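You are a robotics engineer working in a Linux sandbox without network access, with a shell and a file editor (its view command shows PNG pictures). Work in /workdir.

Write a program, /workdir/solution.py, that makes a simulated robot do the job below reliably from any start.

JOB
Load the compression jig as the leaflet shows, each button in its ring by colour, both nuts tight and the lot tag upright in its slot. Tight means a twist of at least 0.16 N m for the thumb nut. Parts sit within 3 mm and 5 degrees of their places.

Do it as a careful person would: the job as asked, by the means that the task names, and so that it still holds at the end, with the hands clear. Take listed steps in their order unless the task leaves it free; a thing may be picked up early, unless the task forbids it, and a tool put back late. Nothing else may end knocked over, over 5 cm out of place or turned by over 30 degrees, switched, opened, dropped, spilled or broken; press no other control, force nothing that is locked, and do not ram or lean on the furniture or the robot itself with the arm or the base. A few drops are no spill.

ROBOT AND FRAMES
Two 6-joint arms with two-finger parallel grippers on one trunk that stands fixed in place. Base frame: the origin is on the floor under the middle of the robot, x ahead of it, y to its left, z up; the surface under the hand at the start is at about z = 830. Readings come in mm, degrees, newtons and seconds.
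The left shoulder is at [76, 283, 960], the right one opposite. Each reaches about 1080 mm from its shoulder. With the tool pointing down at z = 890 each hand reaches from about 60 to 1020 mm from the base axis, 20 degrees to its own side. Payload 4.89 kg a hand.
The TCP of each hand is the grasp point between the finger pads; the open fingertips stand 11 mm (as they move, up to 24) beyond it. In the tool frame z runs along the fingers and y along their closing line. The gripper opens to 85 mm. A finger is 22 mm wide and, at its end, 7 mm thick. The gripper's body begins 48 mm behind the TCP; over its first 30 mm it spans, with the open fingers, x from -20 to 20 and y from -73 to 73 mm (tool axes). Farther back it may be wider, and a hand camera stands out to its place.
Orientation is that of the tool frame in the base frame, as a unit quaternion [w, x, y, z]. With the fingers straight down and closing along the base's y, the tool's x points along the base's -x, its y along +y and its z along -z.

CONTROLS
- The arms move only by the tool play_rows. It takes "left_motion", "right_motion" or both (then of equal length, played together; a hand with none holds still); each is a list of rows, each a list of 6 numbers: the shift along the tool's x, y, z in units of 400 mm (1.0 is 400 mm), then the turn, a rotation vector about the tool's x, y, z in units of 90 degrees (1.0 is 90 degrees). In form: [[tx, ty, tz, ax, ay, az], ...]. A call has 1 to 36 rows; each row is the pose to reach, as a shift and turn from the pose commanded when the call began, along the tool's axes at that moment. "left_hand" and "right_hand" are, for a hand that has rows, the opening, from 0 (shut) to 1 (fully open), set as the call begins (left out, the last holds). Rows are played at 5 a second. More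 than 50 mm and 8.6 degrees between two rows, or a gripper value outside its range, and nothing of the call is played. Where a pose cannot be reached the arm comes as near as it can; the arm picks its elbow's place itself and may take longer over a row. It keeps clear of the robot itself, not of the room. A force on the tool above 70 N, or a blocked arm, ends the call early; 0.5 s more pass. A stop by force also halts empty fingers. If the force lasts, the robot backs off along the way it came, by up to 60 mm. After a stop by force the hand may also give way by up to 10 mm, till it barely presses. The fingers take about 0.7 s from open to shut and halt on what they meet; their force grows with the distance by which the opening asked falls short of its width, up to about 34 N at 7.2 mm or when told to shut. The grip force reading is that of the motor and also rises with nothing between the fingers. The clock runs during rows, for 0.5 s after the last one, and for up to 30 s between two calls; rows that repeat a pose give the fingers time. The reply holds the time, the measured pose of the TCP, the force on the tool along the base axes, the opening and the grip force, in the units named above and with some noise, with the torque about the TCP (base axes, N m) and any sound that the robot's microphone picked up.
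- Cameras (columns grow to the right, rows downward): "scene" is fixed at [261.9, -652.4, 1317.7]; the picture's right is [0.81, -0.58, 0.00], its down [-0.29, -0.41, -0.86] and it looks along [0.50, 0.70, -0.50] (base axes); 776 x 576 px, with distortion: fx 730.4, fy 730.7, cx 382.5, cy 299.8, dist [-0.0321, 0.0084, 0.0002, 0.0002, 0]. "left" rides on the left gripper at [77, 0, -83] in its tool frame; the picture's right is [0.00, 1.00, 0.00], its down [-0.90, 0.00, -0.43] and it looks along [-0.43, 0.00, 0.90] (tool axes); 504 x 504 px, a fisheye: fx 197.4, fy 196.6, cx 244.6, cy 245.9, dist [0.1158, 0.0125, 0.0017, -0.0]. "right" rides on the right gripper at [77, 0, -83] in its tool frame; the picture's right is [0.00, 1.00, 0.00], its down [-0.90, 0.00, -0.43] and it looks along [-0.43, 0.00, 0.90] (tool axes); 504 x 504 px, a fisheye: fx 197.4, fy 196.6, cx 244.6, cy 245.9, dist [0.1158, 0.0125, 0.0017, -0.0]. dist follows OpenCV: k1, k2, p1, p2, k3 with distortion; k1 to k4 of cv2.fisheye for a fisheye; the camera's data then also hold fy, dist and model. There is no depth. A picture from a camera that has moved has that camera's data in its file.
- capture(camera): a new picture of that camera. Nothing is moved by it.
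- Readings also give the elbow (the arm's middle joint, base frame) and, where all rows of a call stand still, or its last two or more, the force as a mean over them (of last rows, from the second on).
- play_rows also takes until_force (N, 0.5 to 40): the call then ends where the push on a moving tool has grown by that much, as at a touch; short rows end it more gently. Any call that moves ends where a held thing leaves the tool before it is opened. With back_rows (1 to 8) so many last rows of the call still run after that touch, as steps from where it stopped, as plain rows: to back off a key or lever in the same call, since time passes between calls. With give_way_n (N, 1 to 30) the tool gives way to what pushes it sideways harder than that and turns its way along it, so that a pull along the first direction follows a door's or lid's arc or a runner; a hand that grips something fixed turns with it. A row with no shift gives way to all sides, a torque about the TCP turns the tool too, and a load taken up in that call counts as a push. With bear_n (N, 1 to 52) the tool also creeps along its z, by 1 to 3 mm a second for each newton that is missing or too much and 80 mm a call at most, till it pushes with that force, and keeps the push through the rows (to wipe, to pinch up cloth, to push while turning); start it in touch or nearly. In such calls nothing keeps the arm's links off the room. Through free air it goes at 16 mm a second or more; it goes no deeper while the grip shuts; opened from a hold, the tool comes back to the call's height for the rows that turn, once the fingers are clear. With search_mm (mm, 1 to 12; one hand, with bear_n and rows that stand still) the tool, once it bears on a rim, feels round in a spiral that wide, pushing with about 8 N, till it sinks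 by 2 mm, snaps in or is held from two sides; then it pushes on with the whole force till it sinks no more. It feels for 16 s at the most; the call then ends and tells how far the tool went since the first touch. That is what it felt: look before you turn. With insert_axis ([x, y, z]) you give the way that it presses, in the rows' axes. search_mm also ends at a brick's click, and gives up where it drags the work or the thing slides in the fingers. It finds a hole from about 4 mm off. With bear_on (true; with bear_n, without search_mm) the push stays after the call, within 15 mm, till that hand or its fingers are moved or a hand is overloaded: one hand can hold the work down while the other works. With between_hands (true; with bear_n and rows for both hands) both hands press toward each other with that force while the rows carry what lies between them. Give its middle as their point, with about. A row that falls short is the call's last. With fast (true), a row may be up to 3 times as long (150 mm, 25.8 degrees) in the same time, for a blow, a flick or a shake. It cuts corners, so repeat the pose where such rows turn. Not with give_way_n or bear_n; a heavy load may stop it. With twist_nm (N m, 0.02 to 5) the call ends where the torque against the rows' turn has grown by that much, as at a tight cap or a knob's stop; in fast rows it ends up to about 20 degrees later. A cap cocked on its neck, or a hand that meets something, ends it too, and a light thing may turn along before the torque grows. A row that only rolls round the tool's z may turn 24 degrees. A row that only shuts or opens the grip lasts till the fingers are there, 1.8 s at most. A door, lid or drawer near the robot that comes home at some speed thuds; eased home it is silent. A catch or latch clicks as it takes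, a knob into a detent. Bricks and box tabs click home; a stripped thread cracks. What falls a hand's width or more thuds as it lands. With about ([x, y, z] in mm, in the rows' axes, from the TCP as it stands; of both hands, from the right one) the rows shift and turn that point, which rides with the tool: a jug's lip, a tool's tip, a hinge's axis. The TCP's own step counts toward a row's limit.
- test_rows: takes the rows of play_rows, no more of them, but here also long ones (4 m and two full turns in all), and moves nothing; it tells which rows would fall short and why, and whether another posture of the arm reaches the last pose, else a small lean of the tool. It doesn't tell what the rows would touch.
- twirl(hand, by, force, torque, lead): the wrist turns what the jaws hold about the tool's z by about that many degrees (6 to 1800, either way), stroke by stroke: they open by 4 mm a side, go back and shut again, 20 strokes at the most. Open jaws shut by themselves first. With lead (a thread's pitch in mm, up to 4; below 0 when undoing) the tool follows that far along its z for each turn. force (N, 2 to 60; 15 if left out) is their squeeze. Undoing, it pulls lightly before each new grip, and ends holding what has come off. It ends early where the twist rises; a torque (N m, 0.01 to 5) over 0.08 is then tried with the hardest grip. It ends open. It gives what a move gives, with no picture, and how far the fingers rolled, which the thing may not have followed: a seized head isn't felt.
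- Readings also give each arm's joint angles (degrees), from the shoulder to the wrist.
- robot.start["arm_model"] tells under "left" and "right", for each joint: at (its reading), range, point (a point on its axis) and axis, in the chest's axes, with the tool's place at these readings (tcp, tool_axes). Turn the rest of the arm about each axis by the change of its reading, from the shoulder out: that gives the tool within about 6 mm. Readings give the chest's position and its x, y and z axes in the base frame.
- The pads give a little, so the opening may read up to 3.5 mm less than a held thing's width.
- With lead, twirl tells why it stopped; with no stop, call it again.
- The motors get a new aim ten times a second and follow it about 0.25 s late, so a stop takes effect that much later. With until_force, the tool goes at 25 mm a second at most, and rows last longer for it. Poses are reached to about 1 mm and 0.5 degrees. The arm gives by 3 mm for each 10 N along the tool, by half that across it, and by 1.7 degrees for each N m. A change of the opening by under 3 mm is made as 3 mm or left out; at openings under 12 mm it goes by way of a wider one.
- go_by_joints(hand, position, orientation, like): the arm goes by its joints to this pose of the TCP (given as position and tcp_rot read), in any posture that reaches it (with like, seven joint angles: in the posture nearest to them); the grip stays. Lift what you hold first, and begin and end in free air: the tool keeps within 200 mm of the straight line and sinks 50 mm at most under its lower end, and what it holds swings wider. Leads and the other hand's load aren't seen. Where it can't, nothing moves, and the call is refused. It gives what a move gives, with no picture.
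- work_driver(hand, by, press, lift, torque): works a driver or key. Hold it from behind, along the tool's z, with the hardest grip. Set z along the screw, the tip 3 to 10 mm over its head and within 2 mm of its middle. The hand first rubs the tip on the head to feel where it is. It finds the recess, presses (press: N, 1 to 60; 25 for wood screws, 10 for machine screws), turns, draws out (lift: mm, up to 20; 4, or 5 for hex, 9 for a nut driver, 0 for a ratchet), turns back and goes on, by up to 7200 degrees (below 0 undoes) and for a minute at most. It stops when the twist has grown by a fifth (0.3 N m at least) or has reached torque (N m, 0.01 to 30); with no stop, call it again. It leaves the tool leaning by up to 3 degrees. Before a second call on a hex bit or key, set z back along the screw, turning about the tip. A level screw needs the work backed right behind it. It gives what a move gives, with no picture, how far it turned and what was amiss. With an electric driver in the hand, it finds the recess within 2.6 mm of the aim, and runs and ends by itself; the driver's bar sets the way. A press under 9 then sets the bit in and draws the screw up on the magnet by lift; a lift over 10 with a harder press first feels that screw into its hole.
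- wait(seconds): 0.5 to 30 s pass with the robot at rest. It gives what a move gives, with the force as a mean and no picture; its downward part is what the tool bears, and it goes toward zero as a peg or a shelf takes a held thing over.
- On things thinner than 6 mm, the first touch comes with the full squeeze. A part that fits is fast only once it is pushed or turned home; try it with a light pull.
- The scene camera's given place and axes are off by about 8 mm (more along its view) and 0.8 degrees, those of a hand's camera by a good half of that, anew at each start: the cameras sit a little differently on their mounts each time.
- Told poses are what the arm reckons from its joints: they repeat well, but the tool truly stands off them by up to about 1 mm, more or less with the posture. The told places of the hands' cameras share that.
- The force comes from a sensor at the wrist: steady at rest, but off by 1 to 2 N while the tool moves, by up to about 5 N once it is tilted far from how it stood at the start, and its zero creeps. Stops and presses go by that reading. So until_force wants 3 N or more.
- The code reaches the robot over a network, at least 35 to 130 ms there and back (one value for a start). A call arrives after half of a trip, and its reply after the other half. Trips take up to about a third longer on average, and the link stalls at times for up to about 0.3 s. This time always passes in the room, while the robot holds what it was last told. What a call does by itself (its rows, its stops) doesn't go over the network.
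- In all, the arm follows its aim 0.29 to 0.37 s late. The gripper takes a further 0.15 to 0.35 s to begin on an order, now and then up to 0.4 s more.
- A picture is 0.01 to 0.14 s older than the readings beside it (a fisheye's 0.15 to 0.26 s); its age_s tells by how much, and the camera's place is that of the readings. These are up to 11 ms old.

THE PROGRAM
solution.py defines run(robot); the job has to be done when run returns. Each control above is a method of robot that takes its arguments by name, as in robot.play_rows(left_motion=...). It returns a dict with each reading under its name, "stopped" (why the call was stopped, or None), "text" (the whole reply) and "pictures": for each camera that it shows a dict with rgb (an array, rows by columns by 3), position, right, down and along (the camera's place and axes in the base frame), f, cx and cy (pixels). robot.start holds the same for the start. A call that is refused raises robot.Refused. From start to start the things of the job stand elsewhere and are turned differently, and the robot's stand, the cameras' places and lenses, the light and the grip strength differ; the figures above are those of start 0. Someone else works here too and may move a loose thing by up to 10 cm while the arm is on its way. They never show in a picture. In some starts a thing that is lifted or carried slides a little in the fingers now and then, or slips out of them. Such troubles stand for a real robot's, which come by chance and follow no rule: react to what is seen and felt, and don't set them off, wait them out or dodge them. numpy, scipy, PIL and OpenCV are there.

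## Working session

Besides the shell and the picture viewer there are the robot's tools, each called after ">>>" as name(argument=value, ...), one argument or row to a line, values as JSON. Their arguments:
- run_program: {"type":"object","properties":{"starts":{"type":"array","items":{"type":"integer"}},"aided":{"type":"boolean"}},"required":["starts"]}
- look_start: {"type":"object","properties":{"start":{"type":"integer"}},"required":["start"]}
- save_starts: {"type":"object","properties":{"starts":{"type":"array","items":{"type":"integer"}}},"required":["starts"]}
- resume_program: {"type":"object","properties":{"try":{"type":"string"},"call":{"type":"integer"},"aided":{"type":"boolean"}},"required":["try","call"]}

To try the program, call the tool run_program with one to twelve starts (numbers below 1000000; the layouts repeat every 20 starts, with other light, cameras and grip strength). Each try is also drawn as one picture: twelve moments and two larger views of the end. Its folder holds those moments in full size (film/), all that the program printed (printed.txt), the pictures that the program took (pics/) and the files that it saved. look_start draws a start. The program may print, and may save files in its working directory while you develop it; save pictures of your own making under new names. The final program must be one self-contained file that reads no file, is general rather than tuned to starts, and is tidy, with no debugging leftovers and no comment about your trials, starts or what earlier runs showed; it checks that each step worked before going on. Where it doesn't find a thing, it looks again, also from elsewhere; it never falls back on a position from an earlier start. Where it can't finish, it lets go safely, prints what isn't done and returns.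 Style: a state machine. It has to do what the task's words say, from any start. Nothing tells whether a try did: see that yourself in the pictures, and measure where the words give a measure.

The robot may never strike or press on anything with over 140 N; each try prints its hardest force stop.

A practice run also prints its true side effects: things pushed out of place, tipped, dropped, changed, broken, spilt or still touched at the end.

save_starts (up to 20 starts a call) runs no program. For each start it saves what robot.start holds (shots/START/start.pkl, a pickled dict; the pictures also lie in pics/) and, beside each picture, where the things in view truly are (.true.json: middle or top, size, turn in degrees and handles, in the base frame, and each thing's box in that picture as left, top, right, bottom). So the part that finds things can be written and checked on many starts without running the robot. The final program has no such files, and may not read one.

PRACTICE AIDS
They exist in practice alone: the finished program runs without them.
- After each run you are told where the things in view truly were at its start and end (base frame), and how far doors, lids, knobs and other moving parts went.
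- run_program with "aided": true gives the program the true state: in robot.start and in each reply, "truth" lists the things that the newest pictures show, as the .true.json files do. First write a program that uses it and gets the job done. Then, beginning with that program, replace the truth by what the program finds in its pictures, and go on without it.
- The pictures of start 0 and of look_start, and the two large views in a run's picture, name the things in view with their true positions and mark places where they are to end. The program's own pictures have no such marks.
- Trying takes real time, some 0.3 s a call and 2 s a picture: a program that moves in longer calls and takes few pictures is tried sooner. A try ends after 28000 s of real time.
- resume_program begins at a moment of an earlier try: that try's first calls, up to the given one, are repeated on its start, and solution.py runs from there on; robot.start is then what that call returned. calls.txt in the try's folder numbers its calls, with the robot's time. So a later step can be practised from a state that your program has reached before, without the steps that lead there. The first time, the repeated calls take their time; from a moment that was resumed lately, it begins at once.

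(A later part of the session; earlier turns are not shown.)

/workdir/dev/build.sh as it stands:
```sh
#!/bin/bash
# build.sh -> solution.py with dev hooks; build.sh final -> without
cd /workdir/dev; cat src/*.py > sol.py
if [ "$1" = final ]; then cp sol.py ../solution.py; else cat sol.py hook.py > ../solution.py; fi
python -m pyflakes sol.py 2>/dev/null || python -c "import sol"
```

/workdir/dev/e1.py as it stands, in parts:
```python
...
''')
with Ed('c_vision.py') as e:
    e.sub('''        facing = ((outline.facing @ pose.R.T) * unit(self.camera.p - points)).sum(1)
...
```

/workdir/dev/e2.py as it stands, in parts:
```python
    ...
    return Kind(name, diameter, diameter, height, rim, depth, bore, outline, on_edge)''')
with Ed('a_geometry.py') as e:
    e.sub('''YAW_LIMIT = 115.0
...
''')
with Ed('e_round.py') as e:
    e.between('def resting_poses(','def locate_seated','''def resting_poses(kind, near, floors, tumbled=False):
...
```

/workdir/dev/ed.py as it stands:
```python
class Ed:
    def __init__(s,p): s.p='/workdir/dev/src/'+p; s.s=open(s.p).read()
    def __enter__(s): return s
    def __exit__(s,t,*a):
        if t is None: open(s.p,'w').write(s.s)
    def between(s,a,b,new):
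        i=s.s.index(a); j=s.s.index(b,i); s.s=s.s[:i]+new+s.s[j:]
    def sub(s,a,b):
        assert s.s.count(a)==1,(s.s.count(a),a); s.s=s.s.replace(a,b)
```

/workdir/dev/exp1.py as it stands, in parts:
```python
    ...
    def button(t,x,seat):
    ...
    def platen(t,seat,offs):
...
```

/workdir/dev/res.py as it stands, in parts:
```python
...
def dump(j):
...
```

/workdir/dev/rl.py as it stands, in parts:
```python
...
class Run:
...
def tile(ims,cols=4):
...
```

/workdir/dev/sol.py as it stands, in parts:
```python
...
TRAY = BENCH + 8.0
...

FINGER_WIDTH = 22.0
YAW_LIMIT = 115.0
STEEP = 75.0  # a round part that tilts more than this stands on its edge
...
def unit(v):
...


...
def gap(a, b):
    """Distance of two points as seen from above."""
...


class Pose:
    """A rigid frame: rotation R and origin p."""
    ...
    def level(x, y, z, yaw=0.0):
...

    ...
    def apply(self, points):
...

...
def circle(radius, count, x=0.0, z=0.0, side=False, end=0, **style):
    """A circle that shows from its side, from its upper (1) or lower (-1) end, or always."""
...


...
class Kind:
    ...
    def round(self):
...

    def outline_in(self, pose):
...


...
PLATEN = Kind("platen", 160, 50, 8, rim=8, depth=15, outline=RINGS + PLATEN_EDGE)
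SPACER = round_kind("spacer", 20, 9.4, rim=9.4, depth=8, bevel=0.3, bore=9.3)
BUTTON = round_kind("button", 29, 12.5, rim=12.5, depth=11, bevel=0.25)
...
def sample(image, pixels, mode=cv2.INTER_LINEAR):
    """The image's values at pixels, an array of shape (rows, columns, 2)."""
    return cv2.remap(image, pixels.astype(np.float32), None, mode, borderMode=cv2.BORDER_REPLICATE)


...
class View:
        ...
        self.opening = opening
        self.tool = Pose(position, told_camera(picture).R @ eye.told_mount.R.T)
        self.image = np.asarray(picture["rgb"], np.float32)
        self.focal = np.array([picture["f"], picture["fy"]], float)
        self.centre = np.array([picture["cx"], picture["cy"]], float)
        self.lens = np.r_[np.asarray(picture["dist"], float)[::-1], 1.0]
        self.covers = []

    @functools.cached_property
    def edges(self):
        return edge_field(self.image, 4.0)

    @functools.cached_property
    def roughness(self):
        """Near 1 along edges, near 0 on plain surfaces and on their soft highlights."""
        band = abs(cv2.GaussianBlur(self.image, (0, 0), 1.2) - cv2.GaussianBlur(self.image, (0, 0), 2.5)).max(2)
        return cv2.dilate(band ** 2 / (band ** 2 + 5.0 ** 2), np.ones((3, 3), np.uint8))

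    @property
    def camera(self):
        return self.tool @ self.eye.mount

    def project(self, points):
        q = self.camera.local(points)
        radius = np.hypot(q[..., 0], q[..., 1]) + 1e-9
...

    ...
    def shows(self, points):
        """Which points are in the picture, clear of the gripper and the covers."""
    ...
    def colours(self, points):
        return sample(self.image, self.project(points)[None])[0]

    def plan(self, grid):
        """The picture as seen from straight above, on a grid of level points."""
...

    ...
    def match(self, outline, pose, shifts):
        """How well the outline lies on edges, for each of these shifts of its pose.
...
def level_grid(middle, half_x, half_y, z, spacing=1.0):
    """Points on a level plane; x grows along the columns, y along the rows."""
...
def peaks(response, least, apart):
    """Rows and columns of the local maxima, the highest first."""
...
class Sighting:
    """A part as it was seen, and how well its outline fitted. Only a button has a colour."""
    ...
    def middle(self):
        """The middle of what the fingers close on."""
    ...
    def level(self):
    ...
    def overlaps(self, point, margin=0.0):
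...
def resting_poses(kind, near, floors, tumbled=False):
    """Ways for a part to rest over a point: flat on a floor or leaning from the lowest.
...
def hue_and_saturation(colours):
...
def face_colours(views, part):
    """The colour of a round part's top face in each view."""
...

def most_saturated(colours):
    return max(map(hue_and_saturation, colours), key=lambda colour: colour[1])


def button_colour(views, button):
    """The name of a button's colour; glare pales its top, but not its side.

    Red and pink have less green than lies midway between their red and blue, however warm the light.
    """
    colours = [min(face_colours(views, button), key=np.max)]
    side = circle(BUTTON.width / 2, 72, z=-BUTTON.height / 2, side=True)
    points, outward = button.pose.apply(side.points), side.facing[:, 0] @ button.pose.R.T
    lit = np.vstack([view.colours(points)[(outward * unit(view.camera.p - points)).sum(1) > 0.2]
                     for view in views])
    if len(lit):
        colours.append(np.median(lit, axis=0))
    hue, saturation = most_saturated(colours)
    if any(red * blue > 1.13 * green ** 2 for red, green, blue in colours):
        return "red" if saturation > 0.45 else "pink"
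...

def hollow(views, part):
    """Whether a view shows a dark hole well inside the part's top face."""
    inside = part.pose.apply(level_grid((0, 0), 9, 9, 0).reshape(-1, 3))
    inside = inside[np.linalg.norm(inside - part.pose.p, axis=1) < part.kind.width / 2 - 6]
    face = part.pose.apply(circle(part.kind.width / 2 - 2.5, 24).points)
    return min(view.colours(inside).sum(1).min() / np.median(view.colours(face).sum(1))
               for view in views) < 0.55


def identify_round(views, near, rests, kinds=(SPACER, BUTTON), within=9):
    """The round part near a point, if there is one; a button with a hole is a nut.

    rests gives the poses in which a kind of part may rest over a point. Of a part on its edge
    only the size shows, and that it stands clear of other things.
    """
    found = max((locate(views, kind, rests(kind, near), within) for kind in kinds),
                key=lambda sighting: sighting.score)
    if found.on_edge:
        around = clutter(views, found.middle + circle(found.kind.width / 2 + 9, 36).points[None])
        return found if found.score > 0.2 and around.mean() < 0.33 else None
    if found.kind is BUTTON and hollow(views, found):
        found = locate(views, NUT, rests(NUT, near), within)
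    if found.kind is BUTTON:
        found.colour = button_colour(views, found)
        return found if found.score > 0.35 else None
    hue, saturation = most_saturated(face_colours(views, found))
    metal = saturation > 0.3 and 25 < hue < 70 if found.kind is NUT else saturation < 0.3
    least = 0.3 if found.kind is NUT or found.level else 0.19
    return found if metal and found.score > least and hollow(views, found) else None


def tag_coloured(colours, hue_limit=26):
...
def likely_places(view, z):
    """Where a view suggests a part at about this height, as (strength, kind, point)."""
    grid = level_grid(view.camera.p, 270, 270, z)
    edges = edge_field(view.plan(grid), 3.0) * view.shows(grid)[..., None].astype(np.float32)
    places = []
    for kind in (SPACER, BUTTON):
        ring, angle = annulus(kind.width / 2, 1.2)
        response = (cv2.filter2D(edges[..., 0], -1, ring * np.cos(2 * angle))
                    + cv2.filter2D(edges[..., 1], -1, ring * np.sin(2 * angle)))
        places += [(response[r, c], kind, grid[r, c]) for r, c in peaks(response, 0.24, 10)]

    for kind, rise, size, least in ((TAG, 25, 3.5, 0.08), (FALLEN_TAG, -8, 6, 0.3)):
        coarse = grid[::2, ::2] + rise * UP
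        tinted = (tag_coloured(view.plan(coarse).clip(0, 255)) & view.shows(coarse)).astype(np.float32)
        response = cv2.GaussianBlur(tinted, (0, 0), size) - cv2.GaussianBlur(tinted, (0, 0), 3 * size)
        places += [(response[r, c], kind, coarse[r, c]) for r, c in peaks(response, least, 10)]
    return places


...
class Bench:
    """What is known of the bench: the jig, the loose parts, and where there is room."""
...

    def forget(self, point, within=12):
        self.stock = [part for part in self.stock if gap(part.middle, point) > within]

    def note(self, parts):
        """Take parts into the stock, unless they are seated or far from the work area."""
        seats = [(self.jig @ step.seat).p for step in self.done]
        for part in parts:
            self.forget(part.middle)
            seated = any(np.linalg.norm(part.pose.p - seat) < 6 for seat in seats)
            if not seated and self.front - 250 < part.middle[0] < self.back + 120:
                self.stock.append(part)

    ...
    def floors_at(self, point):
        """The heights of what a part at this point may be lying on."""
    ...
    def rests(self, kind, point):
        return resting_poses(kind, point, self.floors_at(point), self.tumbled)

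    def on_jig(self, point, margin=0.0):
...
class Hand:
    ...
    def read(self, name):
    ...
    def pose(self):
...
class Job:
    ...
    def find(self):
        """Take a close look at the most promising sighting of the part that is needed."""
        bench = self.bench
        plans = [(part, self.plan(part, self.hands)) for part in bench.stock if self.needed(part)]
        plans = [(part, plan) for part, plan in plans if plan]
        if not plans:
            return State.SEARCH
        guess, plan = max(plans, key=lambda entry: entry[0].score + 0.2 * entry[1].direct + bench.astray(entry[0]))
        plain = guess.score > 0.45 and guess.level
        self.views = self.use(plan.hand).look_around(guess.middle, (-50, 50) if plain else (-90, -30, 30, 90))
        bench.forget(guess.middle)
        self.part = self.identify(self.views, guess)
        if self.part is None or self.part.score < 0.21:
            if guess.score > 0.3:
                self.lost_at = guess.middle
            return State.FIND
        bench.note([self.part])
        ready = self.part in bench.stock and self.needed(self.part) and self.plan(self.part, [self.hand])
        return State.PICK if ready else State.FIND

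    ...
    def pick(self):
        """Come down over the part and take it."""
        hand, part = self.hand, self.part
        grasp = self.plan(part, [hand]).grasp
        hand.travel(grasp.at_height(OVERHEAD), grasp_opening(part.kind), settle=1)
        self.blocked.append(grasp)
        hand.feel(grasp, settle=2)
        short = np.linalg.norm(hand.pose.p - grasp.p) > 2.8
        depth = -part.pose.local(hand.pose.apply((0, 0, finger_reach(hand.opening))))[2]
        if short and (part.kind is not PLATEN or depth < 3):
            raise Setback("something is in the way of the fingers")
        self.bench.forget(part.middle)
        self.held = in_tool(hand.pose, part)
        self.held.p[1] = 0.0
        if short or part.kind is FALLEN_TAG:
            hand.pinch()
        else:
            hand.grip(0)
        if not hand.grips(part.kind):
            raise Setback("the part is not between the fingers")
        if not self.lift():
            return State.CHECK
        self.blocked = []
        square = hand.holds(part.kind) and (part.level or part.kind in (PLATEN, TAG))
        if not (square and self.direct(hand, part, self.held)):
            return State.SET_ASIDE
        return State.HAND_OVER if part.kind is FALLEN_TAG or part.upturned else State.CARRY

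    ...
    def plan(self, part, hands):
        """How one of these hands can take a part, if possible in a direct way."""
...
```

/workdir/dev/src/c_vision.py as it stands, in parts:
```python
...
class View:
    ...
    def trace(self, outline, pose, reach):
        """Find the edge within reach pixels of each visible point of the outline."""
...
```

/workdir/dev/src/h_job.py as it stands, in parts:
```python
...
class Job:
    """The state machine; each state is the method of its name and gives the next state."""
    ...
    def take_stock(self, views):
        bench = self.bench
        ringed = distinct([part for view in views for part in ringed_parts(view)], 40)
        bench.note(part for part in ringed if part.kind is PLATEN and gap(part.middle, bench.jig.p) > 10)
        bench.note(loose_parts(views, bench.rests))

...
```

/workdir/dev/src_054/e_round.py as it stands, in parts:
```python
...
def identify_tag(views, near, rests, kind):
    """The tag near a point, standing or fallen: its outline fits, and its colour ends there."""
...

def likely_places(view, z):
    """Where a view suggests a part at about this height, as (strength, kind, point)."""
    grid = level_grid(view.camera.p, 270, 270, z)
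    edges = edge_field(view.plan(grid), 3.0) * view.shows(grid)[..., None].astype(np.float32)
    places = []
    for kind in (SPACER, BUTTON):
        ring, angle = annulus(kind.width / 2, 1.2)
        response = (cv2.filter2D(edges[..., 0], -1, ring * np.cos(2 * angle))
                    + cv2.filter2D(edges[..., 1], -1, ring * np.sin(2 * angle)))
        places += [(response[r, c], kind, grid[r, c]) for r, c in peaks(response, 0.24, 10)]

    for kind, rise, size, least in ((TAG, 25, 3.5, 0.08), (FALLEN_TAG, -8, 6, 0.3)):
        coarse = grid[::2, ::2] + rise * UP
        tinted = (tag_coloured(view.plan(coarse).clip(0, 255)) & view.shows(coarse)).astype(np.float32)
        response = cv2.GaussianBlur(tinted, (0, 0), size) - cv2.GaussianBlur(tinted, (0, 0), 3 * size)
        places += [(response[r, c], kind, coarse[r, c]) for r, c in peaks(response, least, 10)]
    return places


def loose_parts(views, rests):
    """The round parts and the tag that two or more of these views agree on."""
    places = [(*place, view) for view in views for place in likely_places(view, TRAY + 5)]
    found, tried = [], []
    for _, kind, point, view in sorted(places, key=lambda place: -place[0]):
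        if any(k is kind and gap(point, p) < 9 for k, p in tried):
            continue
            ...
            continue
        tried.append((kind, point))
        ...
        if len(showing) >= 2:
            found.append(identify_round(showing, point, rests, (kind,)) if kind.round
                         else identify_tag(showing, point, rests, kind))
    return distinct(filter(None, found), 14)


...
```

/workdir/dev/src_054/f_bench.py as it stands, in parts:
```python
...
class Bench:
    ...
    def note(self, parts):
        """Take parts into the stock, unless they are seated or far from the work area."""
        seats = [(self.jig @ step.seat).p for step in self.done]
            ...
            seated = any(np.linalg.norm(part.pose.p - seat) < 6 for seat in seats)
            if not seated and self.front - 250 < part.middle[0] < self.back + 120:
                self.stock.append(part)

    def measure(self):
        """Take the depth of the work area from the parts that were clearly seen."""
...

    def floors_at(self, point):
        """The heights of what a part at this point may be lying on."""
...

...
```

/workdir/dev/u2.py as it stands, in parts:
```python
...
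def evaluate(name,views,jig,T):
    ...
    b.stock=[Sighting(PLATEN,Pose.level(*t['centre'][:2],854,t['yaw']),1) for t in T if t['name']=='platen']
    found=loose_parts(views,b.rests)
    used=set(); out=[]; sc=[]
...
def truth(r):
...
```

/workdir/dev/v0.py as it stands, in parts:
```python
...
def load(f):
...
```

```bash
cd /workdir/dev && python - <<'EOF'
from ed import Ed
with Ed('a_geometry.py') as e:
    e.sub('''FINGER_WIDTH = 22.0
''','''# Colours as red, green and blue at any brightness; the buttons' as they look in a slight glare.
BENCH_COLOUR = (1.07, 1.0, 1.015)
BUTTON_COLOURS = {"pink": (1.36, 1.0, 1.06), "white": (1.02, 1.0, 0.97), "blue": (0.75, 1.0, 1.23),
                  "red": (2.35, 1.0, 0.89), "yellow": (1.17, 1.0, 0.52), "green": (0.66, 1.0, 0.76)}

FINGER_WIDTH = 22.0
''')
with Ed('c_vision.py') as e:
    e.sub('''    @functools.cached_property
    def edges(self):''','''    @functools.cached_property
    def balanced(self):
        """The picture without the camera's colour cast, as judged by the bench, which fills most of it."""
        pixels = self.image[(self.image.min(2) > 20) & (self.image.max(2) < 250)]
        cast = np.median(pixels / pixels[:, 1:2], axis=0) / BENCH_COLOUR
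        return np.minimum(self.image * (cast.max() / cast).astype(np.float32), 255)

    @functools.cached_property
    def edges(self):''')
    e.sub('''        return sample(self.image, self.project(points)[None])[0]
''','''        """The colours at a list or a grid of points."""
        pixels = self.project(points)
        return sample(self.balanced, pixels.reshape(-1, *pixels.shape[-2:])).reshape(np.shape(points))
''')
with Ed('e_round.py') as e:
    e.between('''def most_saturated(colours):''','''def hollow(views''','''def most_saturated(colours):
    return max(colours, key=lambda colour: hue_and_saturation(colour)[1])


def button_colour(views, button):
    """The name of the colour that is nearest to a button's; glare pales its top, but not its side."""
    colours = [min(face_colours(views, button), key=np.max)]
    side = circle(BUTTON.width / 2, 72, z=-BUTTON.height / 2, side=True)
    points, outward = button.pose.apply(side.points), side.facing[:, 0] @ button.pose.R.T
    lit = np.vstack([view.colours(points)[(outward * unit(view.camera.p - points)).sum(1) > 0.2]
                     for view in views])
    if len(lit):
        colours.append(np.median(lit, axis=0))
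    colour = most_saturated(colours) + 1
    return min(BUTTON_COLOURS, key=lambda name: np.linalg.norm(np.log(colour / colour[1] / BUTTON_COLOURS[name])))


''')
    e.sub('''    hue, saturation = most_saturated(face_colours(views, found))
''','''    hue, saturation = hue_and_saturation(most_saturated(face_colours(views, found)))
''')
    e.sub('''tag_coloured(view.plan(coarse).clip(0, 255))''','''tag_coloured(view.colours(coarse))''')
with Ed('f_bench.py') as e:
    e.between('''    def forget(self, point''','''    def note(''','''    def forget(self, part):
        """Strike out what was seen in this part's place; a small part may lie on a platen."""
        self.stock = [other for other in self.stock
                      if gap(other.middle, part.middle) > 12 or (other.kind is PLATEN) != (part.kind is PLATEN)]

''')
    e.sub('self.forget(part.middle)','self.forget(part)')
    e.sub('''        return resting_poses(kind, point, self.floors_at(point), self.tumbled)
''','''        """The poses in which a part may rest over a point; a bare platen has nothing to lean on."""
        poses = resting_poses(kind, point, self.floors_at(point), self.tumbled)
        bare = any(part.kind is PLATEN and part.overlaps(point, -6) for part in self.stock)
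        return [pose for pose in poses if not (bare and 1 < pose.tilt < STEEP)]
''')
with Ed('h_job.py') as e:
    e.sub('bench.forget(guess.middle)','bench.forget(guess)')
    e.sub('self.bench.forget(part.middle)','self.bench.forget(part)')
EOF
./build.sh; cat > t19.py <<'EOF'
exec(open('t15.py').read().split('S=defaultdict')[0])
import sol
S=defaultdict(list); last=None
ms=sol.most_saturated; got=[]
def spy(c): got.append(ms(c)); return got[-1]
sol.most_saturated=spy
for d,idx,p,R,col,want,k in res:
    if d!=last:
        r=Run(d); last=d
        sv=[r.view(i) for i,e in enumerate(r.log) if e['state']=='survey' and e['p'][2]>1030]
    b=Sighting(BUTTON,Pose(p,R),1)
    sets=[('close',[r.view(i) for i in idx])]
    if k>=0:
        sh=[v for v in sv if v.shows(level_grid(p,14,14,p[2],14)).all()]; sh.sort(key=lambda v:gap(v.camera.p,p))
        sets.append(('survey',sh[:2]+[v for v in sh[2:3] if gap(v.camera.p,p)<220]))
    for name,vs in sets:
        c=button_colour(vs,b); col=got[-1]+1
        D={n:np.linalg.norm(np.log(col/col[1]/BUTTON_COLOURS[n])) for n in BUTTON_COLOURS}
        other=min((v,n) for n,v in D.items() if n!=want)
        S[name,want].append(((other[0]-D[want])/2,other[1],d[-11:]))
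        if c!=want: print('WRONG',d,name,want,c)
for k in sorted(S): print(k,len(S[k]),[('%.2f'%a,b,c) for a,b,c in sorted(S[k])[:3]])
EOF
python t19.py
```

```text
('close', 'blue') 44 [('0.16', 'white', '055_start87'), ('0.18', 'white', '056_start92'), ('0.18', 'white', '046_start80')]
('close', 'green') 43 [('0.21', 'white', '056_start94'), ('0.24', 'blue', '042_start59'), ('0.24', 'blue', '046_start68')]
('close', 'pink') 58 [('0.11', 'white', '055_start87'), ('0.15', 'white', '045_start86'), ('0.15', 'white', '021_start41')]
('close', 'red') 43 [('0.23', 'pink', '018_start25'), ('0.25', 'pink', '056_start92'), ('0.26', 'pink', '042_start58')]
('close', 'white') 45 [('0.13', 'blue', '042_start58'), ('0.13', 'pink', '042_start45'), ('0.13', 'pink', '018_start33')]
('close', 'yellow') 43 [('0.24', 'green', '039_start49'), ('0.30', 'green', '039_start51'), ('0.30', 'green', '042_start45')]
('survey', 'blue') 44 [('0.09', 'white', '055_start87'), ('0.10', 'white', '046_start80'), ('0.12', 'white', '046_start63')]
('survey', 'green') 43 [('0.18', 'blue', '056_start93'), ('0.20', 'yellow', '056_start95'), ('0.22', 'blue', '056_start97')]
('survey', 'pink') 48 [('0.05', 'white', '039_start49'), ('0.07', 'white', '055_start87'), ('0.09', 'white', '021_start40')]
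('survey', 'red') 43 [('0.13', 'pink', '018_start25'), ('0.16', 'pink', '039_start54'), ('0.16', 'pink', '021_start48')]
('survey', 'white') 45 [('0.11', 'pink', '039_start54'), ('0.12', 'pink', '021_start40'), ('0.13', 'pink', '021_start43')]
('survey', 'yellow') 43 [('0.12', 'white', '039_start49'), ('0.22', 'white', '056_start92'), ('0.22', 'white', '021_start42')]
```

```bash
cd /workdir/dev; timeout 3000 python u2.py 056 055_start87 055_start90 045_start80 045_start86 042_start45 042_start58 039 021 > u2.out 2>&1; cut -c1-140 u2.out
```

```text
Still running in the background as job /tmp/bash_jobs.1000/bdc827928723 (pid 10588).
```

```bash
cd /workdir/dev; cut -c1-130 u2.out; awk 'length>118{print FILENAME": "FNR": "length}' src/*.py; python - <<'EOF'
import re,ast
s=open('sol.py').read()
t=ast.parse(s)
names=set()
for n in ast.walk(t):
    if isinstance(n,(ast.FunctionDef,ast.ClassDef)): names.add(n.name)
    if isinstance(n,ast.Assign):
        for x in n.targets:
            for y in ast.walk(x):
                if isinstance(y,ast.Name): names.add(y.id)
                if isinstance(y,ast.Attribute): names.add(y.attr)
print([n for n in sorted(names) if len(re.findall(r'\b%s\b'%n,s))<2])
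EOF
```

```text
056_start92 cpu 37 low [(0.47, 'spa', 36), (0.51, 'spa', 31), (0.52, 'but', 0)] bgprwy
     FP spacer  [ 658.3 -160.   846.6] tilt 58 yaw 12.1 s 0.22
056_start91 cpu 48 low [(0.51, 'lot', 0), (0.6, 'spa', 0), (0.63, 'but', 0)] bgprwy
     FP spacer  [ 883.  -284.5  838.1] tilt 23 yaw 0.4 s 0.22
     FP spacer  [ 648.  -124.7  845.9] tilt 50 yaw -7.6 s 0.22
056_start93 cpu 42 low [(0.53, 'but', 0), (0.56, 'lot', 0), (0.59, 'spa', 0)] bgprwy
     FP spacer  [ 600.9 -350.7  845.5] tilt 54 yaw 19.6 s 0.20
     FP spacer  [721.8 -18.9 854.5] tilt 31 yaw -3.7 s 0.20
056_start94 cpu 63 low [(0.57, 'spa', 0), (0.73, 'but', 0), (0.74, 'lot', 0)] bgprwy
     FP spacer  [ 849.5 -168.4  843.6] tilt 33 yaw 3.4 s 0.23
056_start95 cpu 40 low [(0.41, 'thu', 46), (0.53, 'lot', 0), (0.53, 'thu', 0)] bgprwy
     FP spacer  [583.1  25.7 853.8] tilt 28 yaw 0.5 s 0.21
     FP spacer  [583.7  -1.5 853.7] tilt 28 yaw -2.9 s 0.20
056_start96 cpu 33 low [(0.39, 'spa', 40), (0.57, 'lot', 0), (0.62, 'but', 0)] bgprwy
056_start97 cpu 31 low [(0.33, 'thu', 44), (0.51, 'lot', 0), (0.56, 'but', 0)] bgprwy
     FP spacer  [740.9 107.9 857. ] tilt 50 yaw -1.9 s 0.21
056_start98 cpu 41 low [(0.56, 'lot', 0), (0.63, 'but', 0), (0.67, 'thu', 0)] bgprwy
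     FP spacer  [ 899.8 -339.9  839.2] tilt 26 yaw 5.7 s 0.20
     FP spacer  [733.4 -30.1 842.9] tilt 45 yaw -2.0 s 0.20
055_start87 cpu 58 low [(0.29, 'spa', 43), (0.42, 'but', 0), (0.45, 'but', 0)] bgprwy
     FP spacer  [733.6 127.2 837. ] tilt 16 yaw 0.5 s 0.20
     FP spacer  [783.8 114.5 859.6] tilt 58 yaw -12.3 s 0.20
055_start90 cpu 63 low [(0.62, 'lot', 0), (0.71, 'but', 0), (0.72, 'but', 25)] bgprwy
     WRONG steel spacer t0 as spacer  [623.5 102.8 834.4] tilt 13 yaw 0.2 s 0.83
     FP spacer  [819.  -54.3 843.7] tilt 54 yaw -0.5 s 0.24
045_start80 cpu 50 low [(0.54, 'lot', 0), (0.55, 'but', 0), (0.61, 'thu', 0)] bgprwy
     FP spacer  [819.3 151.6 852.8] tilt 30 yaw 0.4 s 0.20
042_start45 cpu 44 low [(0.49, 'lot', 0), (0.55, 'but', 0), (0.74, 'but', 0)] bgprwy
045_start86 cpu 68 low [(0.41, 'thu', 44), (0.58, 'but', 36), (0.6, 'lot', 0)] bgprwy
     FP spacer  [733.7 148.7 854.3] tilt 19 yaw -1.6 s 0.24
     FP spacer  [777.9  27.2 861.9] tilt 55 yaw 0.8 s 0.20
042_start58 cpu 45 low [(0.57, 'thu', 0), (0.62, 'but', 0), (0.63, 'spa', 0)] bgprwy
039_start49 cpu 38 low [(0.53, 'but', 0), (0.59, 'but', 0), (0.66, 'but', 0)] bgprwy
039_start51 cpu 52 low [(0.55, 'lot', 0), (0.56, 'spa', 0), (0.62, 'spa', 0)] bgprwy
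     FP spacer  [ 882.  -265.7  838.8] tilt 43 yaw 12.0 s 0.26
     FP spacer  [943.1 -50.7 840.7] tilt 42 yaw 10.8 s 0.21
     FP spacer  [701.6 118.6 856.1] tilt 50 yaw -3.0 s 0.20
039_start50 cpu 65 low [(0.44, 'lot', 0), (0.59, 'thu', 0), (0.69, 'but', 25)] bgprwy
     WRONG steel spacer t0 as spacer  [624.1 103.6 834.1] tilt 17 yaw 1.1 s 0.83
     FP spacer  [814.5 -51.5 845. ] tilt 40 yaw 5.4 s 0.34
039_start56 cpu 30 low [(0.34, 'spa', 40), (0.58, 'lot', 0), (0.61, 'but', 0)] bgprwy
039_start54 cpu 65 low [(0.52, 'spa', 0), (0.55, 'lot', 0), (0.7, 'but', 0)] bgprwy
     WRONG steel spacer t0 as spacer  [872.8  18.8 836.8] tilt 40 yaw -1.8 s 0.71
     MISS steel spacer [548.0, 79.0, 835.0] t0
039_start57 cpu 36 low [(0.38, 'thu', 44), (0.55, 'but', 0), (0.55, 'lot', 0)] bgprwy
     FP spacer  [741.3 107.9 857.7] tilt 49 yaw 2.3 s 0.21
021_start41 cpu 38 low [(0.3, 'spa', 0), (0.59, 'lot', 0), (0.62, 'thu', 0)] bgprwy
021_start40 cpu 51 low [(0.49, 'thu', 0), (0.52, 'lot', 0), (0.56, 'thu', 0)] bgprwy
     FP spacer  [799.2 -20.4 844.1] tilt 59 yaw 13.4 s 0.25
     FP spacer  [708.1 -17.  841.5] tilt 44 yaw 13.1 s 0.23
     FP spacer  [819.1 152.8 857.2] tilt 44 yaw 3.9 s 0.20
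021_start43 cpu 55 low [(0.56, 'spa', 0), (0.58, 'lot', 0), (0.66, 'but', 0)] bgprwy
     FP spacer  [720.7 -82.  843.3] tilt 57 yaw -18.0 s 0.23
     FP spacer  [807.5 -84.3 840. ] tilt 47 yaw 0.7 s 0.21
021_start42 cpu 67 low [(0.63, 'but', 0), (0.63, 'lot', 0), (0.66, 'spa', 0)] bgprwy
     FP spacer  [880.  225.4 853.8] tilt 29 yaw 0.8 s 0.21
     FP spacer  [911.8 216.9 842.2] tilt 52 yaw -0.8 s 0.19
021_start48 cpu 44 low [(0.47, 'lot', 0), (0.49, 'spa', 0), (0.58, 'but', 0)] bgprwy
     FP spacer  [ 828.8 -242.9  844.2] tilt 40 yaw -6.7 s 0.27
     FP spacer  [702.9   9.9 853.4] tilt 27 yaw -2.1 s 0.19
021_start44 cpu 52 low [(0.5, 'lot', 0), (0.56, 'but', 21), (0.56, 'but', 33)] bgprwy
     FP spacer  [562.5   7.7 860.8] tilt 46 yaw -11.4 s 0.20
['__add__', '__matmul__', '__str__', 'carry', 'check', 'finish', 'hand_over', 'pick', 'recover', 'regrip', 'search', 'tighten', 'unscrew']
```

```bash
cd /workdir && cp -r dev/src dev/src_057 && dev/build.sh final && tail -5 solution.py && grep -c "" solution.py && grep -n "open(\|pickle\|truth" solution.py
```

```text
        hand.rise(OVERHEAD)


def run(robot):
    Job(robot).run()
1709
```

>>> run_program(
  starts=[100,101,102,103,104,105,106,107,108,109],
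)

```text
start 100: the simulator could not run this start; take another

start 101: the simulator could not run this start; take another

start 102: the simulator could not run this start; take another

start 103: the simulator could not run this start; take another

start 104: the program ran to its end; ended at 1212 s after 393 calls; force stops 0; side effects: none; picture: runs/057_start104/film.png
truly, at the start (base frame, mm): compression jig middle [628.0, 16.0, 865.0], turned -170.0 degrees; steel spacer middle [559.0, 387.0, 835.0], turned 63.0 degrees; steel spacer middle [611.0, 304.0, 843.0], turned -98.0 degrees; test button middle [737.0, 271.0, 841.0], turned 27.0 degrees; test button middle [586.0, 202.0, 844.0], turned 92.0 degrees; test button middle [726.0, 432.0, 836.0], turned -140.0 degrees; platen middle [604.0, -180.0, 850.0], turned -90.0 degrees; steel spacer middle [772.0, 183.0, 835.0], turned -26.0 degrees; steel spacer middle [376.0, 154.0, 835.0], turned -170.0 degrees; test button middle [677.0, 128.0, 843.0], turned 83.0 degrees; test button middle [726.0, 178.0, 844.0], turned 73.0 degrees; test button middle [736.0, 339.0, 841.0], turned 45.0 degrees; platen middle [692.0, -180.0, 850.0], turned -90.0 degrees; lot tag middle [700.0, -305.0, 859.0], turned 0.0 degrees; thumb nut middle [520.0, -392.0, 838.0], turned 87.0 degrees; thumb nut middle [584.0, -395.0, 838.0], turned -65.0 degrees
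truly, at the end (base frame, mm): compression jig middle [628.0, 16.0, 865.0], turned -170.0 degrees; steel spacer middle [563.0, 5.0, 873.0], turned 93.0 degrees; steel spacer middle [693.0, 28.0, 873.0], turned -87.0 degrees; test button middle [664.0, 23.0, 854.0], turned 30.0 degrees; test button middle [628.0, 17.0, 854.0], turned 91.0 degrees; test button middle [593.0, 11.0, 854.0], turned 179.0 degrees; platen middle [629.0, 16.0, 864.0], turned 10.0 degrees; steel spacer middle [563.0, 5.0, 853.0], turned 160.0 degrees; test button middle [663.0, 23.0, 875.0], turned 119.0 degrees; test button middle [627.0, 15.0, 875.0], turned 14.0 degrees; test button middle [593.0, 10.0, 875.0], turned -2.0 degrees; platen middle [628.0, 16.0, 885.0], turned 10.0 degrees; lot tag middle [680.0, 73.0, 869.0], turned 10.0 degrees; thumb nut middle [563.0, 5.0, 898.0], turned 47.0 degrees; thumb nut middle [693.0, 28.0, 898.0], turned -75.0 degrees; parts board middle [636.0, 240.0, 834.0], turned -87.0 degrees
pink button at -36 mm, 0 mm over the base: the part is not between the fingers

start 105: the program ran to its end; ended at 1122 s after 347 calls; force stops 0; side effects: none; picture: runs/057_start105/film.png
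truly, at the start (base frame, mm): compression jig middle [548.0, 27.0, 865.0], turned -171.0 degrees; steel spacer middle [682.0, 219.0, 835.0], turned 119.0 degrees; steel spacer middle [713.0, 124.0, 835.0], turned 133.0 degrees; test button middle [572.0, 289.0, 844.0], turned -69.0 degrees; test button middle [514.0, 259.0, 844.0], turned -146.0 degrees; test button middle [660.0, 434.0, 836.0], turned -87.0 degrees; platen middle [563.0, -194.0, 850.0], turned -83.0 degrees; steel spacer middle [707.0, 65.0, 835.0], turned 41.0 degrees; steel spacer middle [469.0, 347.0, 843.0], turned 51.0 degrees; test button middle [542.0, 208.0, 844.0], turned -69.0 degrees; test button middle [595.0, 228.0, 844.0], turned -69.0 degrees; test button middle [518.0, 375.0, 844.0], turned -145.0 degrees; platen middle [650.0, -182.0, 850.0], turned -83.0 degrees; lot tag middle [674.0, -305.0, 859.0], turned 7.0 degrees; thumb nut middle [376.0, -158.0, 838.0], turned -52.0 degrees; thumb nut middle [673.0, -405.0, 838.0], turned 89.0 degrees
truly, at the end (base frame, mm): compression jig middle [548.0, 27.0, 865.0], turned -171.0 degrees; steel spacer middle [613.0, 36.0, 853.0], turned 98.0 degrees; steel spacer middle [483.0, 17.0, 873.0], turned 142.0 degrees; test button middle [584.0, 32.0, 854.0], turned -80.0 degrees; test button middle [548.0, 28.0, 854.0], turned -147.0 degrees; test button middle [513.0, 22.0, 854.0], turned -118.0 degrees; platen middle [548.0, 26.0, 885.0], turned 9.0 degrees; steel spacer middle [614.0, 37.0, 873.0], turned 29.0 degrees; steel spacer middle [483.0, 16.0, 853.0], turned 130.0 degrees; test button middle [584.0, 33.0, 875.0], turned -49.0 degrees; test button middle [548.0, 27.0, 875.0], turned -70.0 degrees; test button middle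 [513.0, 22.0, 875.0], turned -165.0 degrees; platen middle [548.0, 27.0, 864.0], turned 9.0 degrees; lot tag middle [602.0, 82.0, 869.0], turned 8.0 degrees; thumb nut middle [483.0, 17.0, 898.0], turned -111.0 degrees; thumb nut middle [613.0, 37.0, 898.0], turned 19.0 degrees

start 106: the simulator could not run this start; take another

start 107: the simulator could not run this start; take another

start 108: the simulator could not run this start; take another

start 109: the program ran to its end; ended at 1070 s after 346 calls; force stops 0; side effects: none; picture: runs/057_start109/film.png
truly, at the start (base frame, mm): compression jig middle [728.0, 83.0, 865.0], turned -88.0 degrees; steel spacer middle [616.0, 189.0, 835.0], turned -77.0 degrees; steel spacer middle [630.0, 108.0, 835.0], turned -55.0 degrees; test button middle [774.0, 338.0, 844.0], turned 127.0 degrees; test button middle [720.0, 340.0, 844.0], turned -94.0 degrees; test button middle [559.0, 385.0, 836.0], turned -133.0 degrees; platen middle [604.0, -126.0, 850.0], turned -90.0 degrees; steel spacer middle [818.0, 284.0, 835.0], turned -96.0 degrees; steel spacer middle [475.0, 157.0, 835.0], turned -145.0 degrees; test button middle [698.0, 275.0, 844.0], turned -90.0 degrees; test button middle [774.0, 277.0, 844.0], turned -176.0 degrees; test button middle [670.0, 537.0, 836.0], turned -16.0 degrees; platen middle [692.0, -125.0, 850.0], turned -90.0 degrees; lot tag middle [701.0, -250.0, 859.0], turned 0.0 degrees; thumb nut middle [481.0, -170.0, 838.0], turned -95.0 degrees; thumb nut middle [742.0, -343.0, 838.0], turned 30.0 degrees
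truly, at the end (base frame, mm): compression jig middle [728.0, 83.0, 865.0], turned -88.0 degrees; steel spacer middle [731.0, 16.0, 873.0], turned -173.0 degrees; platen middle [729.0, 83.0, 885.0], turned -88.0 degrees; steel spacer middle [725.0, 148.0, 873.0], turned 147.0 degrees; test button middle [727.0, 118.0, 875.0], turned -178.0 degrees; test button middle [728.0, 83.0, 875.0], turned 27.0 degrees; test button middle [729.0, 47.0, 875.0], turned -73.0 degrees; platen middle [728.0, 83.0, 864.0], turned -88.0 degrees; lot tag middle [680.0, 144.0, 869.0], turned -88.0 degrees; thumb nut middle [730.0, 17.0, 898.0], turned -135.0 degrees; thumb nut middle [725.0, 149.0, 898.0], turned 13.0 degrees; parts board middle [690.0, 340.0, 834.0], turned -90.0 degrees; parts board middle [641.0, -151.0, 840.0], turned -90.0 degrees
```

```bash
cd /workdir; for d in runs/057*; do echo "$d: $(ls $d | tr '\n' ' ') pics $(ls $d/pics 2>/dev/null | wc -l) calls $(grep -c . $d/calls.txt 2>/dev/null)"; cat $d/printed.txt 2>/dev/null | tail -3; done; free -m; df -h /workdir /tmp | cat; du -sh runs; dmesg 2>/dev/null | tail -5; cat /sys/fs/cgroup/memory.events /sys/fs/cgroup/memory.max /sys/fs/cgroup/memory.peak 2>/dev/null
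```

```text
runs/057_start100: pics printed.txt solution.py  pics 74 calls 
runs/057_start101: pics printed.txt solution.py  pics 58 calls 
runs/057_start102: pics printed.txt solution.py  pics 74 calls 
runs/057_start103: pics printed.txt solution.py  pics 66 calls 
runs/057_start104: calls.txt film film.png pics printed.txt solution.py  pics 228 calls 393
pink button at -36 mm, 0 mm over the base: the part is not between the fingers
runs/057_start105: calls.txt film film.png pics printed.txt solution.py  pics 198 calls 347
runs/057_start106: pics printed.txt solution.py  pics 74 calls 
runs/057_start107: pics printed.txt solution.py  pics 74 calls 
runs/057_start108: pics printed.txt solution.py  pics 66 calls 
runs/057_start109: calls.txt film film.png pics printed.txt solution.py  pics 194 calls 346
               total        used        free      shared  buff/cache   available
Mem:            3984         350        3647          13         220        3633
Swap:              0           0           0
Filesystem      Size  Used Avail Use% Mounted on
/dev/vda        252G  5.6G   76G   7% /
/dev/vda        252G  5.6G   76G   7% /
4.1G	runs
```

```bash
cd /workdir/dev && python - <<'EOF'
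from ed import Ed
with Ed('c_vision.py') as e:
    e.between('''        moved = self.project(pose.p + shifts)''','''    def trace(''','''        moved = self.project(pose.p + shifts) - self.project(pose.p)
        edges = sample(self.edges, (moved.view(complex).astype(np.complex64)
                                    + pixels.view(complex).astype(np.complex64).T)[..., None].view(np.float32))
        doubled = np.c_[normals[:, 0] ** 2 - normals[:, 1] ** 2, 2 * normals[:, 0] * normals[:, 1]]
        weight = outline.weight[index]
        weight = weight / (abs(normals @ normals.T) ** 8 @ weight + 0.05 * weight.sum())
        return edges.reshape(len(shifts), -1) @ (doubled * weight[:, None]).astype(np.float32).ravel() / weight.sum()

''')
EOF
python - <<'EOF'
import numpy as np,timeit,cv2
cv2.setNumThreads(1)
m=np.random.rand(361,2)*20;p=np.random.rand(80,2)*30+200;n=np.random.randn(80,2);n/=np.linalg.norm(n,axis=1)[:,None]
E=np.random.rand(504,504,2).astype('f4'); f=np.random.rand(361,80,2).astype('f4'); d=np.random.rand(80,2)
def T(s): print('%6.0f us'%(timeit.timeit(s,globals=globals(),number=300)/300*1e6),s)
T('(m[:,None]+p).astype("f4")')
T('np.tile(m.astype("f4"),80)+p.astype("f4").ravel()')
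T('(m[:,:1].astype("f4")+p[:,0].astype("f4"),m[:,1:].astype("f4")+p[:,1].astype("f4"))')
T('(n@n.T)**8'); T('abs(n@n.T)**8'); T('np.square(np.square(np.square(n@n.T)))')
T('np.einsum("spk,pk->s",f,d)'); T('f.reshape(361,-1)@d.astype("f4").ravel()');T('f.reshape(361,-1)@d.ravel()')
M=(m[:,None]+p).astype("f4")
T('cv2.remap(E,M,None,cv2.INTER_LINEAR,borderMode=cv2.BORDER_REPLICATE)')
T('cv2.remap(E,M,None,cv2.INTER_NEAREST,borderMode=cv2.BORDER_REPLICATE)')
EOF
```

```text
   270 us (m[:,None]+p).astype("f4")
    22 us np.tile(m.astype("f4"),80)+p.astype("f4").ravel()
    23 us (m[:,:1].astype("f4")+p[:,0].astype("f4"),m[:,1:].astype("f4")+p[:,1].astype("f4"))
   409 us (n@n.T)**8
    21 us abs(n@n.T)**8
     9 us np.square(np.square(np.square(n@n.T)))
    26 us np.einsum("spk,pk->s",f,d)
     5 us f.reshape(361,-1)@d.astype("f4").ravel()
    19 us f.reshape(361,-1)@d.ravel()
   139 us cv2.remap(E,M,None,cv2.INTER_LINEAR,borderMode=cv2.BORDER_REPLICATE)
    65 us cv2.remap(E,M,None,cv2.INTER_NEAREST,borderMode=cv2.BORDER_REPLICATE)
```

```bash
cd /workdir/dev && python - <<'EOF'
from ed import Ed
with Ed('c_vision.py') as e:
    e.between('''        moved = self.project(pose.p + shifts)''','''    def trace(''','''        moved = np.float32(self.project(pose.p + shifts) - self.project(pose.p))
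        places = np.tile(moved, len(index)) + np.float32(pixels).ravel()
        edges = sample(self.edges, places.reshape(len(shifts), -1, 2))
        doubled = np.c_[normals[:, 0] ** 2 - normals[:, 1] ** 2, 2 * normals[:, 0] * normals[:, 1]]
        weight = outline.weight[index]
        weight = weight / (abs(normals @ normals.T) ** 8 @ weight + 0.05 * weight.sum())
        return edges.reshape(len(shifts), -1) @ (doubled * weight[:, None]).ravel() / weight.sum()

''')
    e.sub('pixels.astype(np.float32), None, mode','np.asarray(pixels, np.float32), None, mode')
    e.between('''    @functools.cached_property
    def balanced''','''    @functools.cached_property
    def edges''','''    @functools.cached_property
    def balance(self):
        """The gains that undo the camera's colour cast, as judged by the bench, which fills most of the picture."""
        pixels = self.image[(self.image.min(2) > 20) & (self.image.max(2) < 250)]
        cast = np.median(pixels / pixels[:, 1:2], axis=0) / BENCH_COLOUR
        return cast.max() / cast

''')
    e.sub('''        return sample(self.balanced, pixels.reshape(-1, *pixels.shape[-2:])).reshape(np.shape(points))
''','''        colours = sample(self.image, pixels.reshape(-1, *pixels.shape[-2:])).reshape(np.shape(points))
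        return np.minimum(colours * self.balance, 255)
''')
EOF
./build.sh; cat > p2.py <<'EOF'
# candidate statistics
from rl import *
import sol, multiprocessing as mp
from u2 import truth
def one(d):
    cv2.setNumThreads(1)
    r=Run(d); V=[r.view(i) for i,e in enumerate(r.log) if e['state']=='survey' and e['p'][2]>1030]; T=truth(r)
    b=Bench(); b.jig=r.jig; b.stock=[Sighting(PLATEN,Pose.level(*t['centre'][:2],854,t['yaw']),1) for t in T if t['name']=='platen']
    places=[(*pl,v) for v in V for pl in likely_places(v,TRAY+5)]
    out=[];tried=[]
    for st,kind,point,view in sorted(places,key=lambda p:-p[0]):
        if any(k is kind and gap(point,p)<9 for k,p in tried): continue
        o=[s for s,k,p,v in places if k is kind and v is not view and gap(point,p)<14]
        if not o: continue
        tried.append((kind,point))
        sh=[v for v in V if v.shows(level_grid(point,14,14,point[2],14)).all()]; sh.sort(key=lambda v:gap(v.camera.p,point))
        sh=sh[:2]+[v for v in sh[2:3] if gap(v.camera.p,point)<220]
        if len(sh)<2 or not kind.round: continue
        shifts=level_grid((0,0),9,9,0).reshape(-1,3)
        best=max(np.mean([v.match(kind.outline_in(p),p,shifts) for v in sh],0).max() for p in b.rests(kind,point))
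        f=identify_round(sh,point,b.rests,(kind,))
        m=[i for i,t in enumerate(T) if f and t['name'] not in('platen','compression jig','lot tag') and gap(t['centre'],f.middle)<8 and (t['name']=='steel spacer')==(kind is SPACER)]
        out.append((d[-11:],kind.name,float(st),float(max(o)),float(best),f.score if f else 0,m[0] if m else -1,T[m[0]]['tilt'] if m else 0,point))
    return out
if __name__=='__main__':
    ds=[d for a in sys.argv[1:] for d in sorted(glob.glob('/workdir/runs/%s*'%a))]
    with mp.Pool(2) as P: res=sum(P.map(one,ds,1),[])
    pickle.dump(res,open('cands.pkl','wb'))
EOF
export OMP_NUM_THREADS=1 OPENBLAS_NUM_THREADS=1; time timeout 570 python p2.py 056 055_start87 055_start90 045_start86 039 021_start41 021_start44
```

```text
real	7m48.073s
user	15m6.417s
sys	0m3.644s
```

```bash
cd /workdir/dev && python - <<'EOF'
import pickle,numpy as np
from collections import defaultdict
R=pickle.load(open('cands.pkl','rb'))
print(len(R),len({r[0] for r in R}))
B={}
for r in R:
    if r[6]>=0:
        k=(r[0],r[6])
        if k not in B or r[3]>B[k][3]: B[k]=r
for kind in('spacer','button'):
    t=sorted((b for b in B.values() if b[1]==kind),key=lambda b:b[3])
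    print(kind,len(t),[(b[0][-2:],'%.2f %.2f %.2f %.2f t%d'%(b[2],b[3],b[4],b[5],b[7])) for b in t[:8]])
    t=sorted(t,key=lambda b:b[4])
    print('   by best',[(b[0][-2:],'%.2f %.2f %.2f %.2f t%d'%(b[2],b[3],b[4],b[5],b[7])) for b in t[:6]])
    A=np.array([r[2:6] for r in R if r[1]==kind])
    print('  n',len(A),'second>',[(x,int((A[:,1]>x).sum())) for x in(.24,.26,.28,.3,.33,.36,.4)],'first>',[(x,int((A[:,0]>x).sum())) for x in(.28,.3,.33,.36,.4)],'best>',[(x,int((A[:,2]>x).sum())) for x in(.2,.25,.3,.35,.4)])
EOF
```

```text
6072 19
spacer 75 [('56', '0.53 0.51 0.29 0.34 t40'), ('96', '0.54 0.52 0.30 0.39 t40'), ('92', '0.68 0.57 0.57 0.51 t31'), ('87', '0.33 0.60 0.30 0.29 t43'), ('91', '0.66 0.63 0.72 0.60 t0'), ('93', '0.68 0.63 0.70 0.59 t0'), ('92', '0.78 0.64 0.51 0.47 t36'), ('51', '0.67 0.65 0.72 0.62 t0')]
   by best [('56', '0.53 0.51 0.29 0.34 t40'), ('87', '0.33 0.60 0.30 0.29 t43'), ('96', '0.54 0.52 0.30 0.39 t40'), ('92', '0.78 0.64 0.51 0.47 t36'), ('92', '0.68 0.57 0.57 0.51 t31'), ('41', '0.86 0.86 0.62 0.30 t0')]
  n 3697 second> [(0.24, 3697), (0.26, 3279), (0.28, 2819), (0.3, 2298), (0.33, 1776), (0.36, 1295), (0.4, 807)] first> [(0.28, 2772), (0.3, 2266), (0.33, 1652), (0.36, 1157), (0.4, 738)] best> [(0.2, 2589), (0.25, 1759), (0.3, 1079), (0.35, 672), (0.4, 464)]
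button 152 [('87', '0.75 0.52 0.59 0.42 t0'), ('57', '0.54 0.54 0.54 0.38 t44'), ('95', '0.67 0.56 0.60 0.41 t46'), ('97', '0.37 0.61 0.57 0.33 t44'), ('86', '0.68 0.63 0.67 0.58 t36'), ('93', '0.64 0.64 0.63 0.53 t0'), ('97', '0.45 0.65 0.64 0.54 t0'), ('44', '0.67 0.65 0.82 0.76 t24')]
   by best [('57', '0.54 0.54 0.54 0.38 t44'), ('97', '0.37 0.61 0.57 0.33 t44'), ('87', '0.75 0.52 0.59 0.42 t0'), ('95', '0.67 0.56 0.60 0.41 t46'), ('86', '0.67 0.67 0.63 0.41 t44'), ('93', '0.64 0.64 0.63 0.53 t0')]
  n 2375 second> [(0.24, 2375), (0.26, 2056), (0.28, 1727), (0.3, 1507), (0.33, 1257), (0.36, 1050), (0.4, 778)] first> [(0.28, 1828), (0.3, 1539), (0.33, 1227), (0.36, 981), (0.4, 707)] best> [(0.2, 2176), (0.25, 1738), (0.3, 1337), (0.35, 909), (0.4, 515)]
```

```bash
cd /workdir/dev && python - <<'EOF'
from ed import Ed
with Ed('e_round.py') as e:
    e.sub('''def likely_places(view, z):
    """Where a view suggests a part at about this height, as (strength, kind, point)."""
    grid = level_grid(view.camera.p, 270, 270, z)
''','''def likely_places(view, tumbled):
    """Where a view suggests a part, as (strength, kind, point); one that has tumbled may look less round."""
    grid = level_grid(view.camera.p, 270, 270, TRAY + 5)
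''')
    e.sub('peaks(response, 0.24, 10)]','peaks(response, 0.24 if tumbled else 0.36, 10)]')
    e.sub('''def loose_parts(views, rests):
    """The round parts and the tag that two or more of these views agree on."""
    places = [(*place, view) for view in views for place in likely_places(view, TRAY + 5)]
''','''def loose_parts(views, bench):
    """The round parts and the tag that two or more of these views agree on."""
    places = [(strength, kind, point, view) for view in views
              for strength, kind, point in likely_places(view, bench.tumbled) if bench.spans(point)]
''')
    e.sub('''            found.append(identify_round(showing, point, rests, (kind,)) if kind.round
                         else identify_tag(showing, point, rests, kind))''','''            found.append(identify_round(showing, point, bench.rests, (kind,)) if kind.round
                         else identify_tag(showing, point, bench.rests, kind))''')
with Ed('f_bench.py') as e:
    e.sub('''            if not seated and self.front - 250 < part.middle[0] < self.back + 120:
''','''            if not seated and self.spans(part.middle):
''')
    e.sub('''    def floors_at(self''','''    def spans(self, point):
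        """Whether a point is in or near the work area."""
        return self.front - 250 < point[0] < self.back + 120

    def floors_at(self''')
    e.sub('unless they are seated or far from the work area','unless they are seated or far away')
with Ed('h_job.py') as e:
    e.sub('loose_parts(views, bench.rests)','loose_parts(views, bench)')
EOF
./build.sh; sed -i 's/loose_parts(views,b.rests)/loose_parts(views,b)/' u2.py; cat > p3.py <<'EOF'
from rl import *
import cProfile,pstats,resource
cv2.setNumThreads(1)
r=Run(sys.argv[1]); V=[r.view(i) for i,e in enumerate(r.log) if e['state']=='survey' and e['p'][2]>1030]
j=Job.__new__(Job); j.bench=Bench(); j.bench.jig=r.jig
t=time.process_time(); j.take_stock(V); j.bench.measure()
print(len(V),'views cpu',time.process_time()-t,'rss',resource.getrusage(0).ru_maxrss/1e3,len(j.bench.stock))
j.bench.tumbled=True
pr=cProfile.Profile(); t=time.process_time(); j.take_stock(V); print('tumbled',time.process_time()-t,len(j.bench.stock))
EOF
export OMP_NUM_THREADS=1 OPENBLAS_NUM_THREADS=1; python p3.py 055_start87 & python p3.py 056_start95; wait
```

```text
16 views cpu 17.897267631000002 rss 328.496 16
tumbled 49.945034409 17
24 views cpu 24.614320784 rss 430.764 16
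tumbled 72.165382462 17
```

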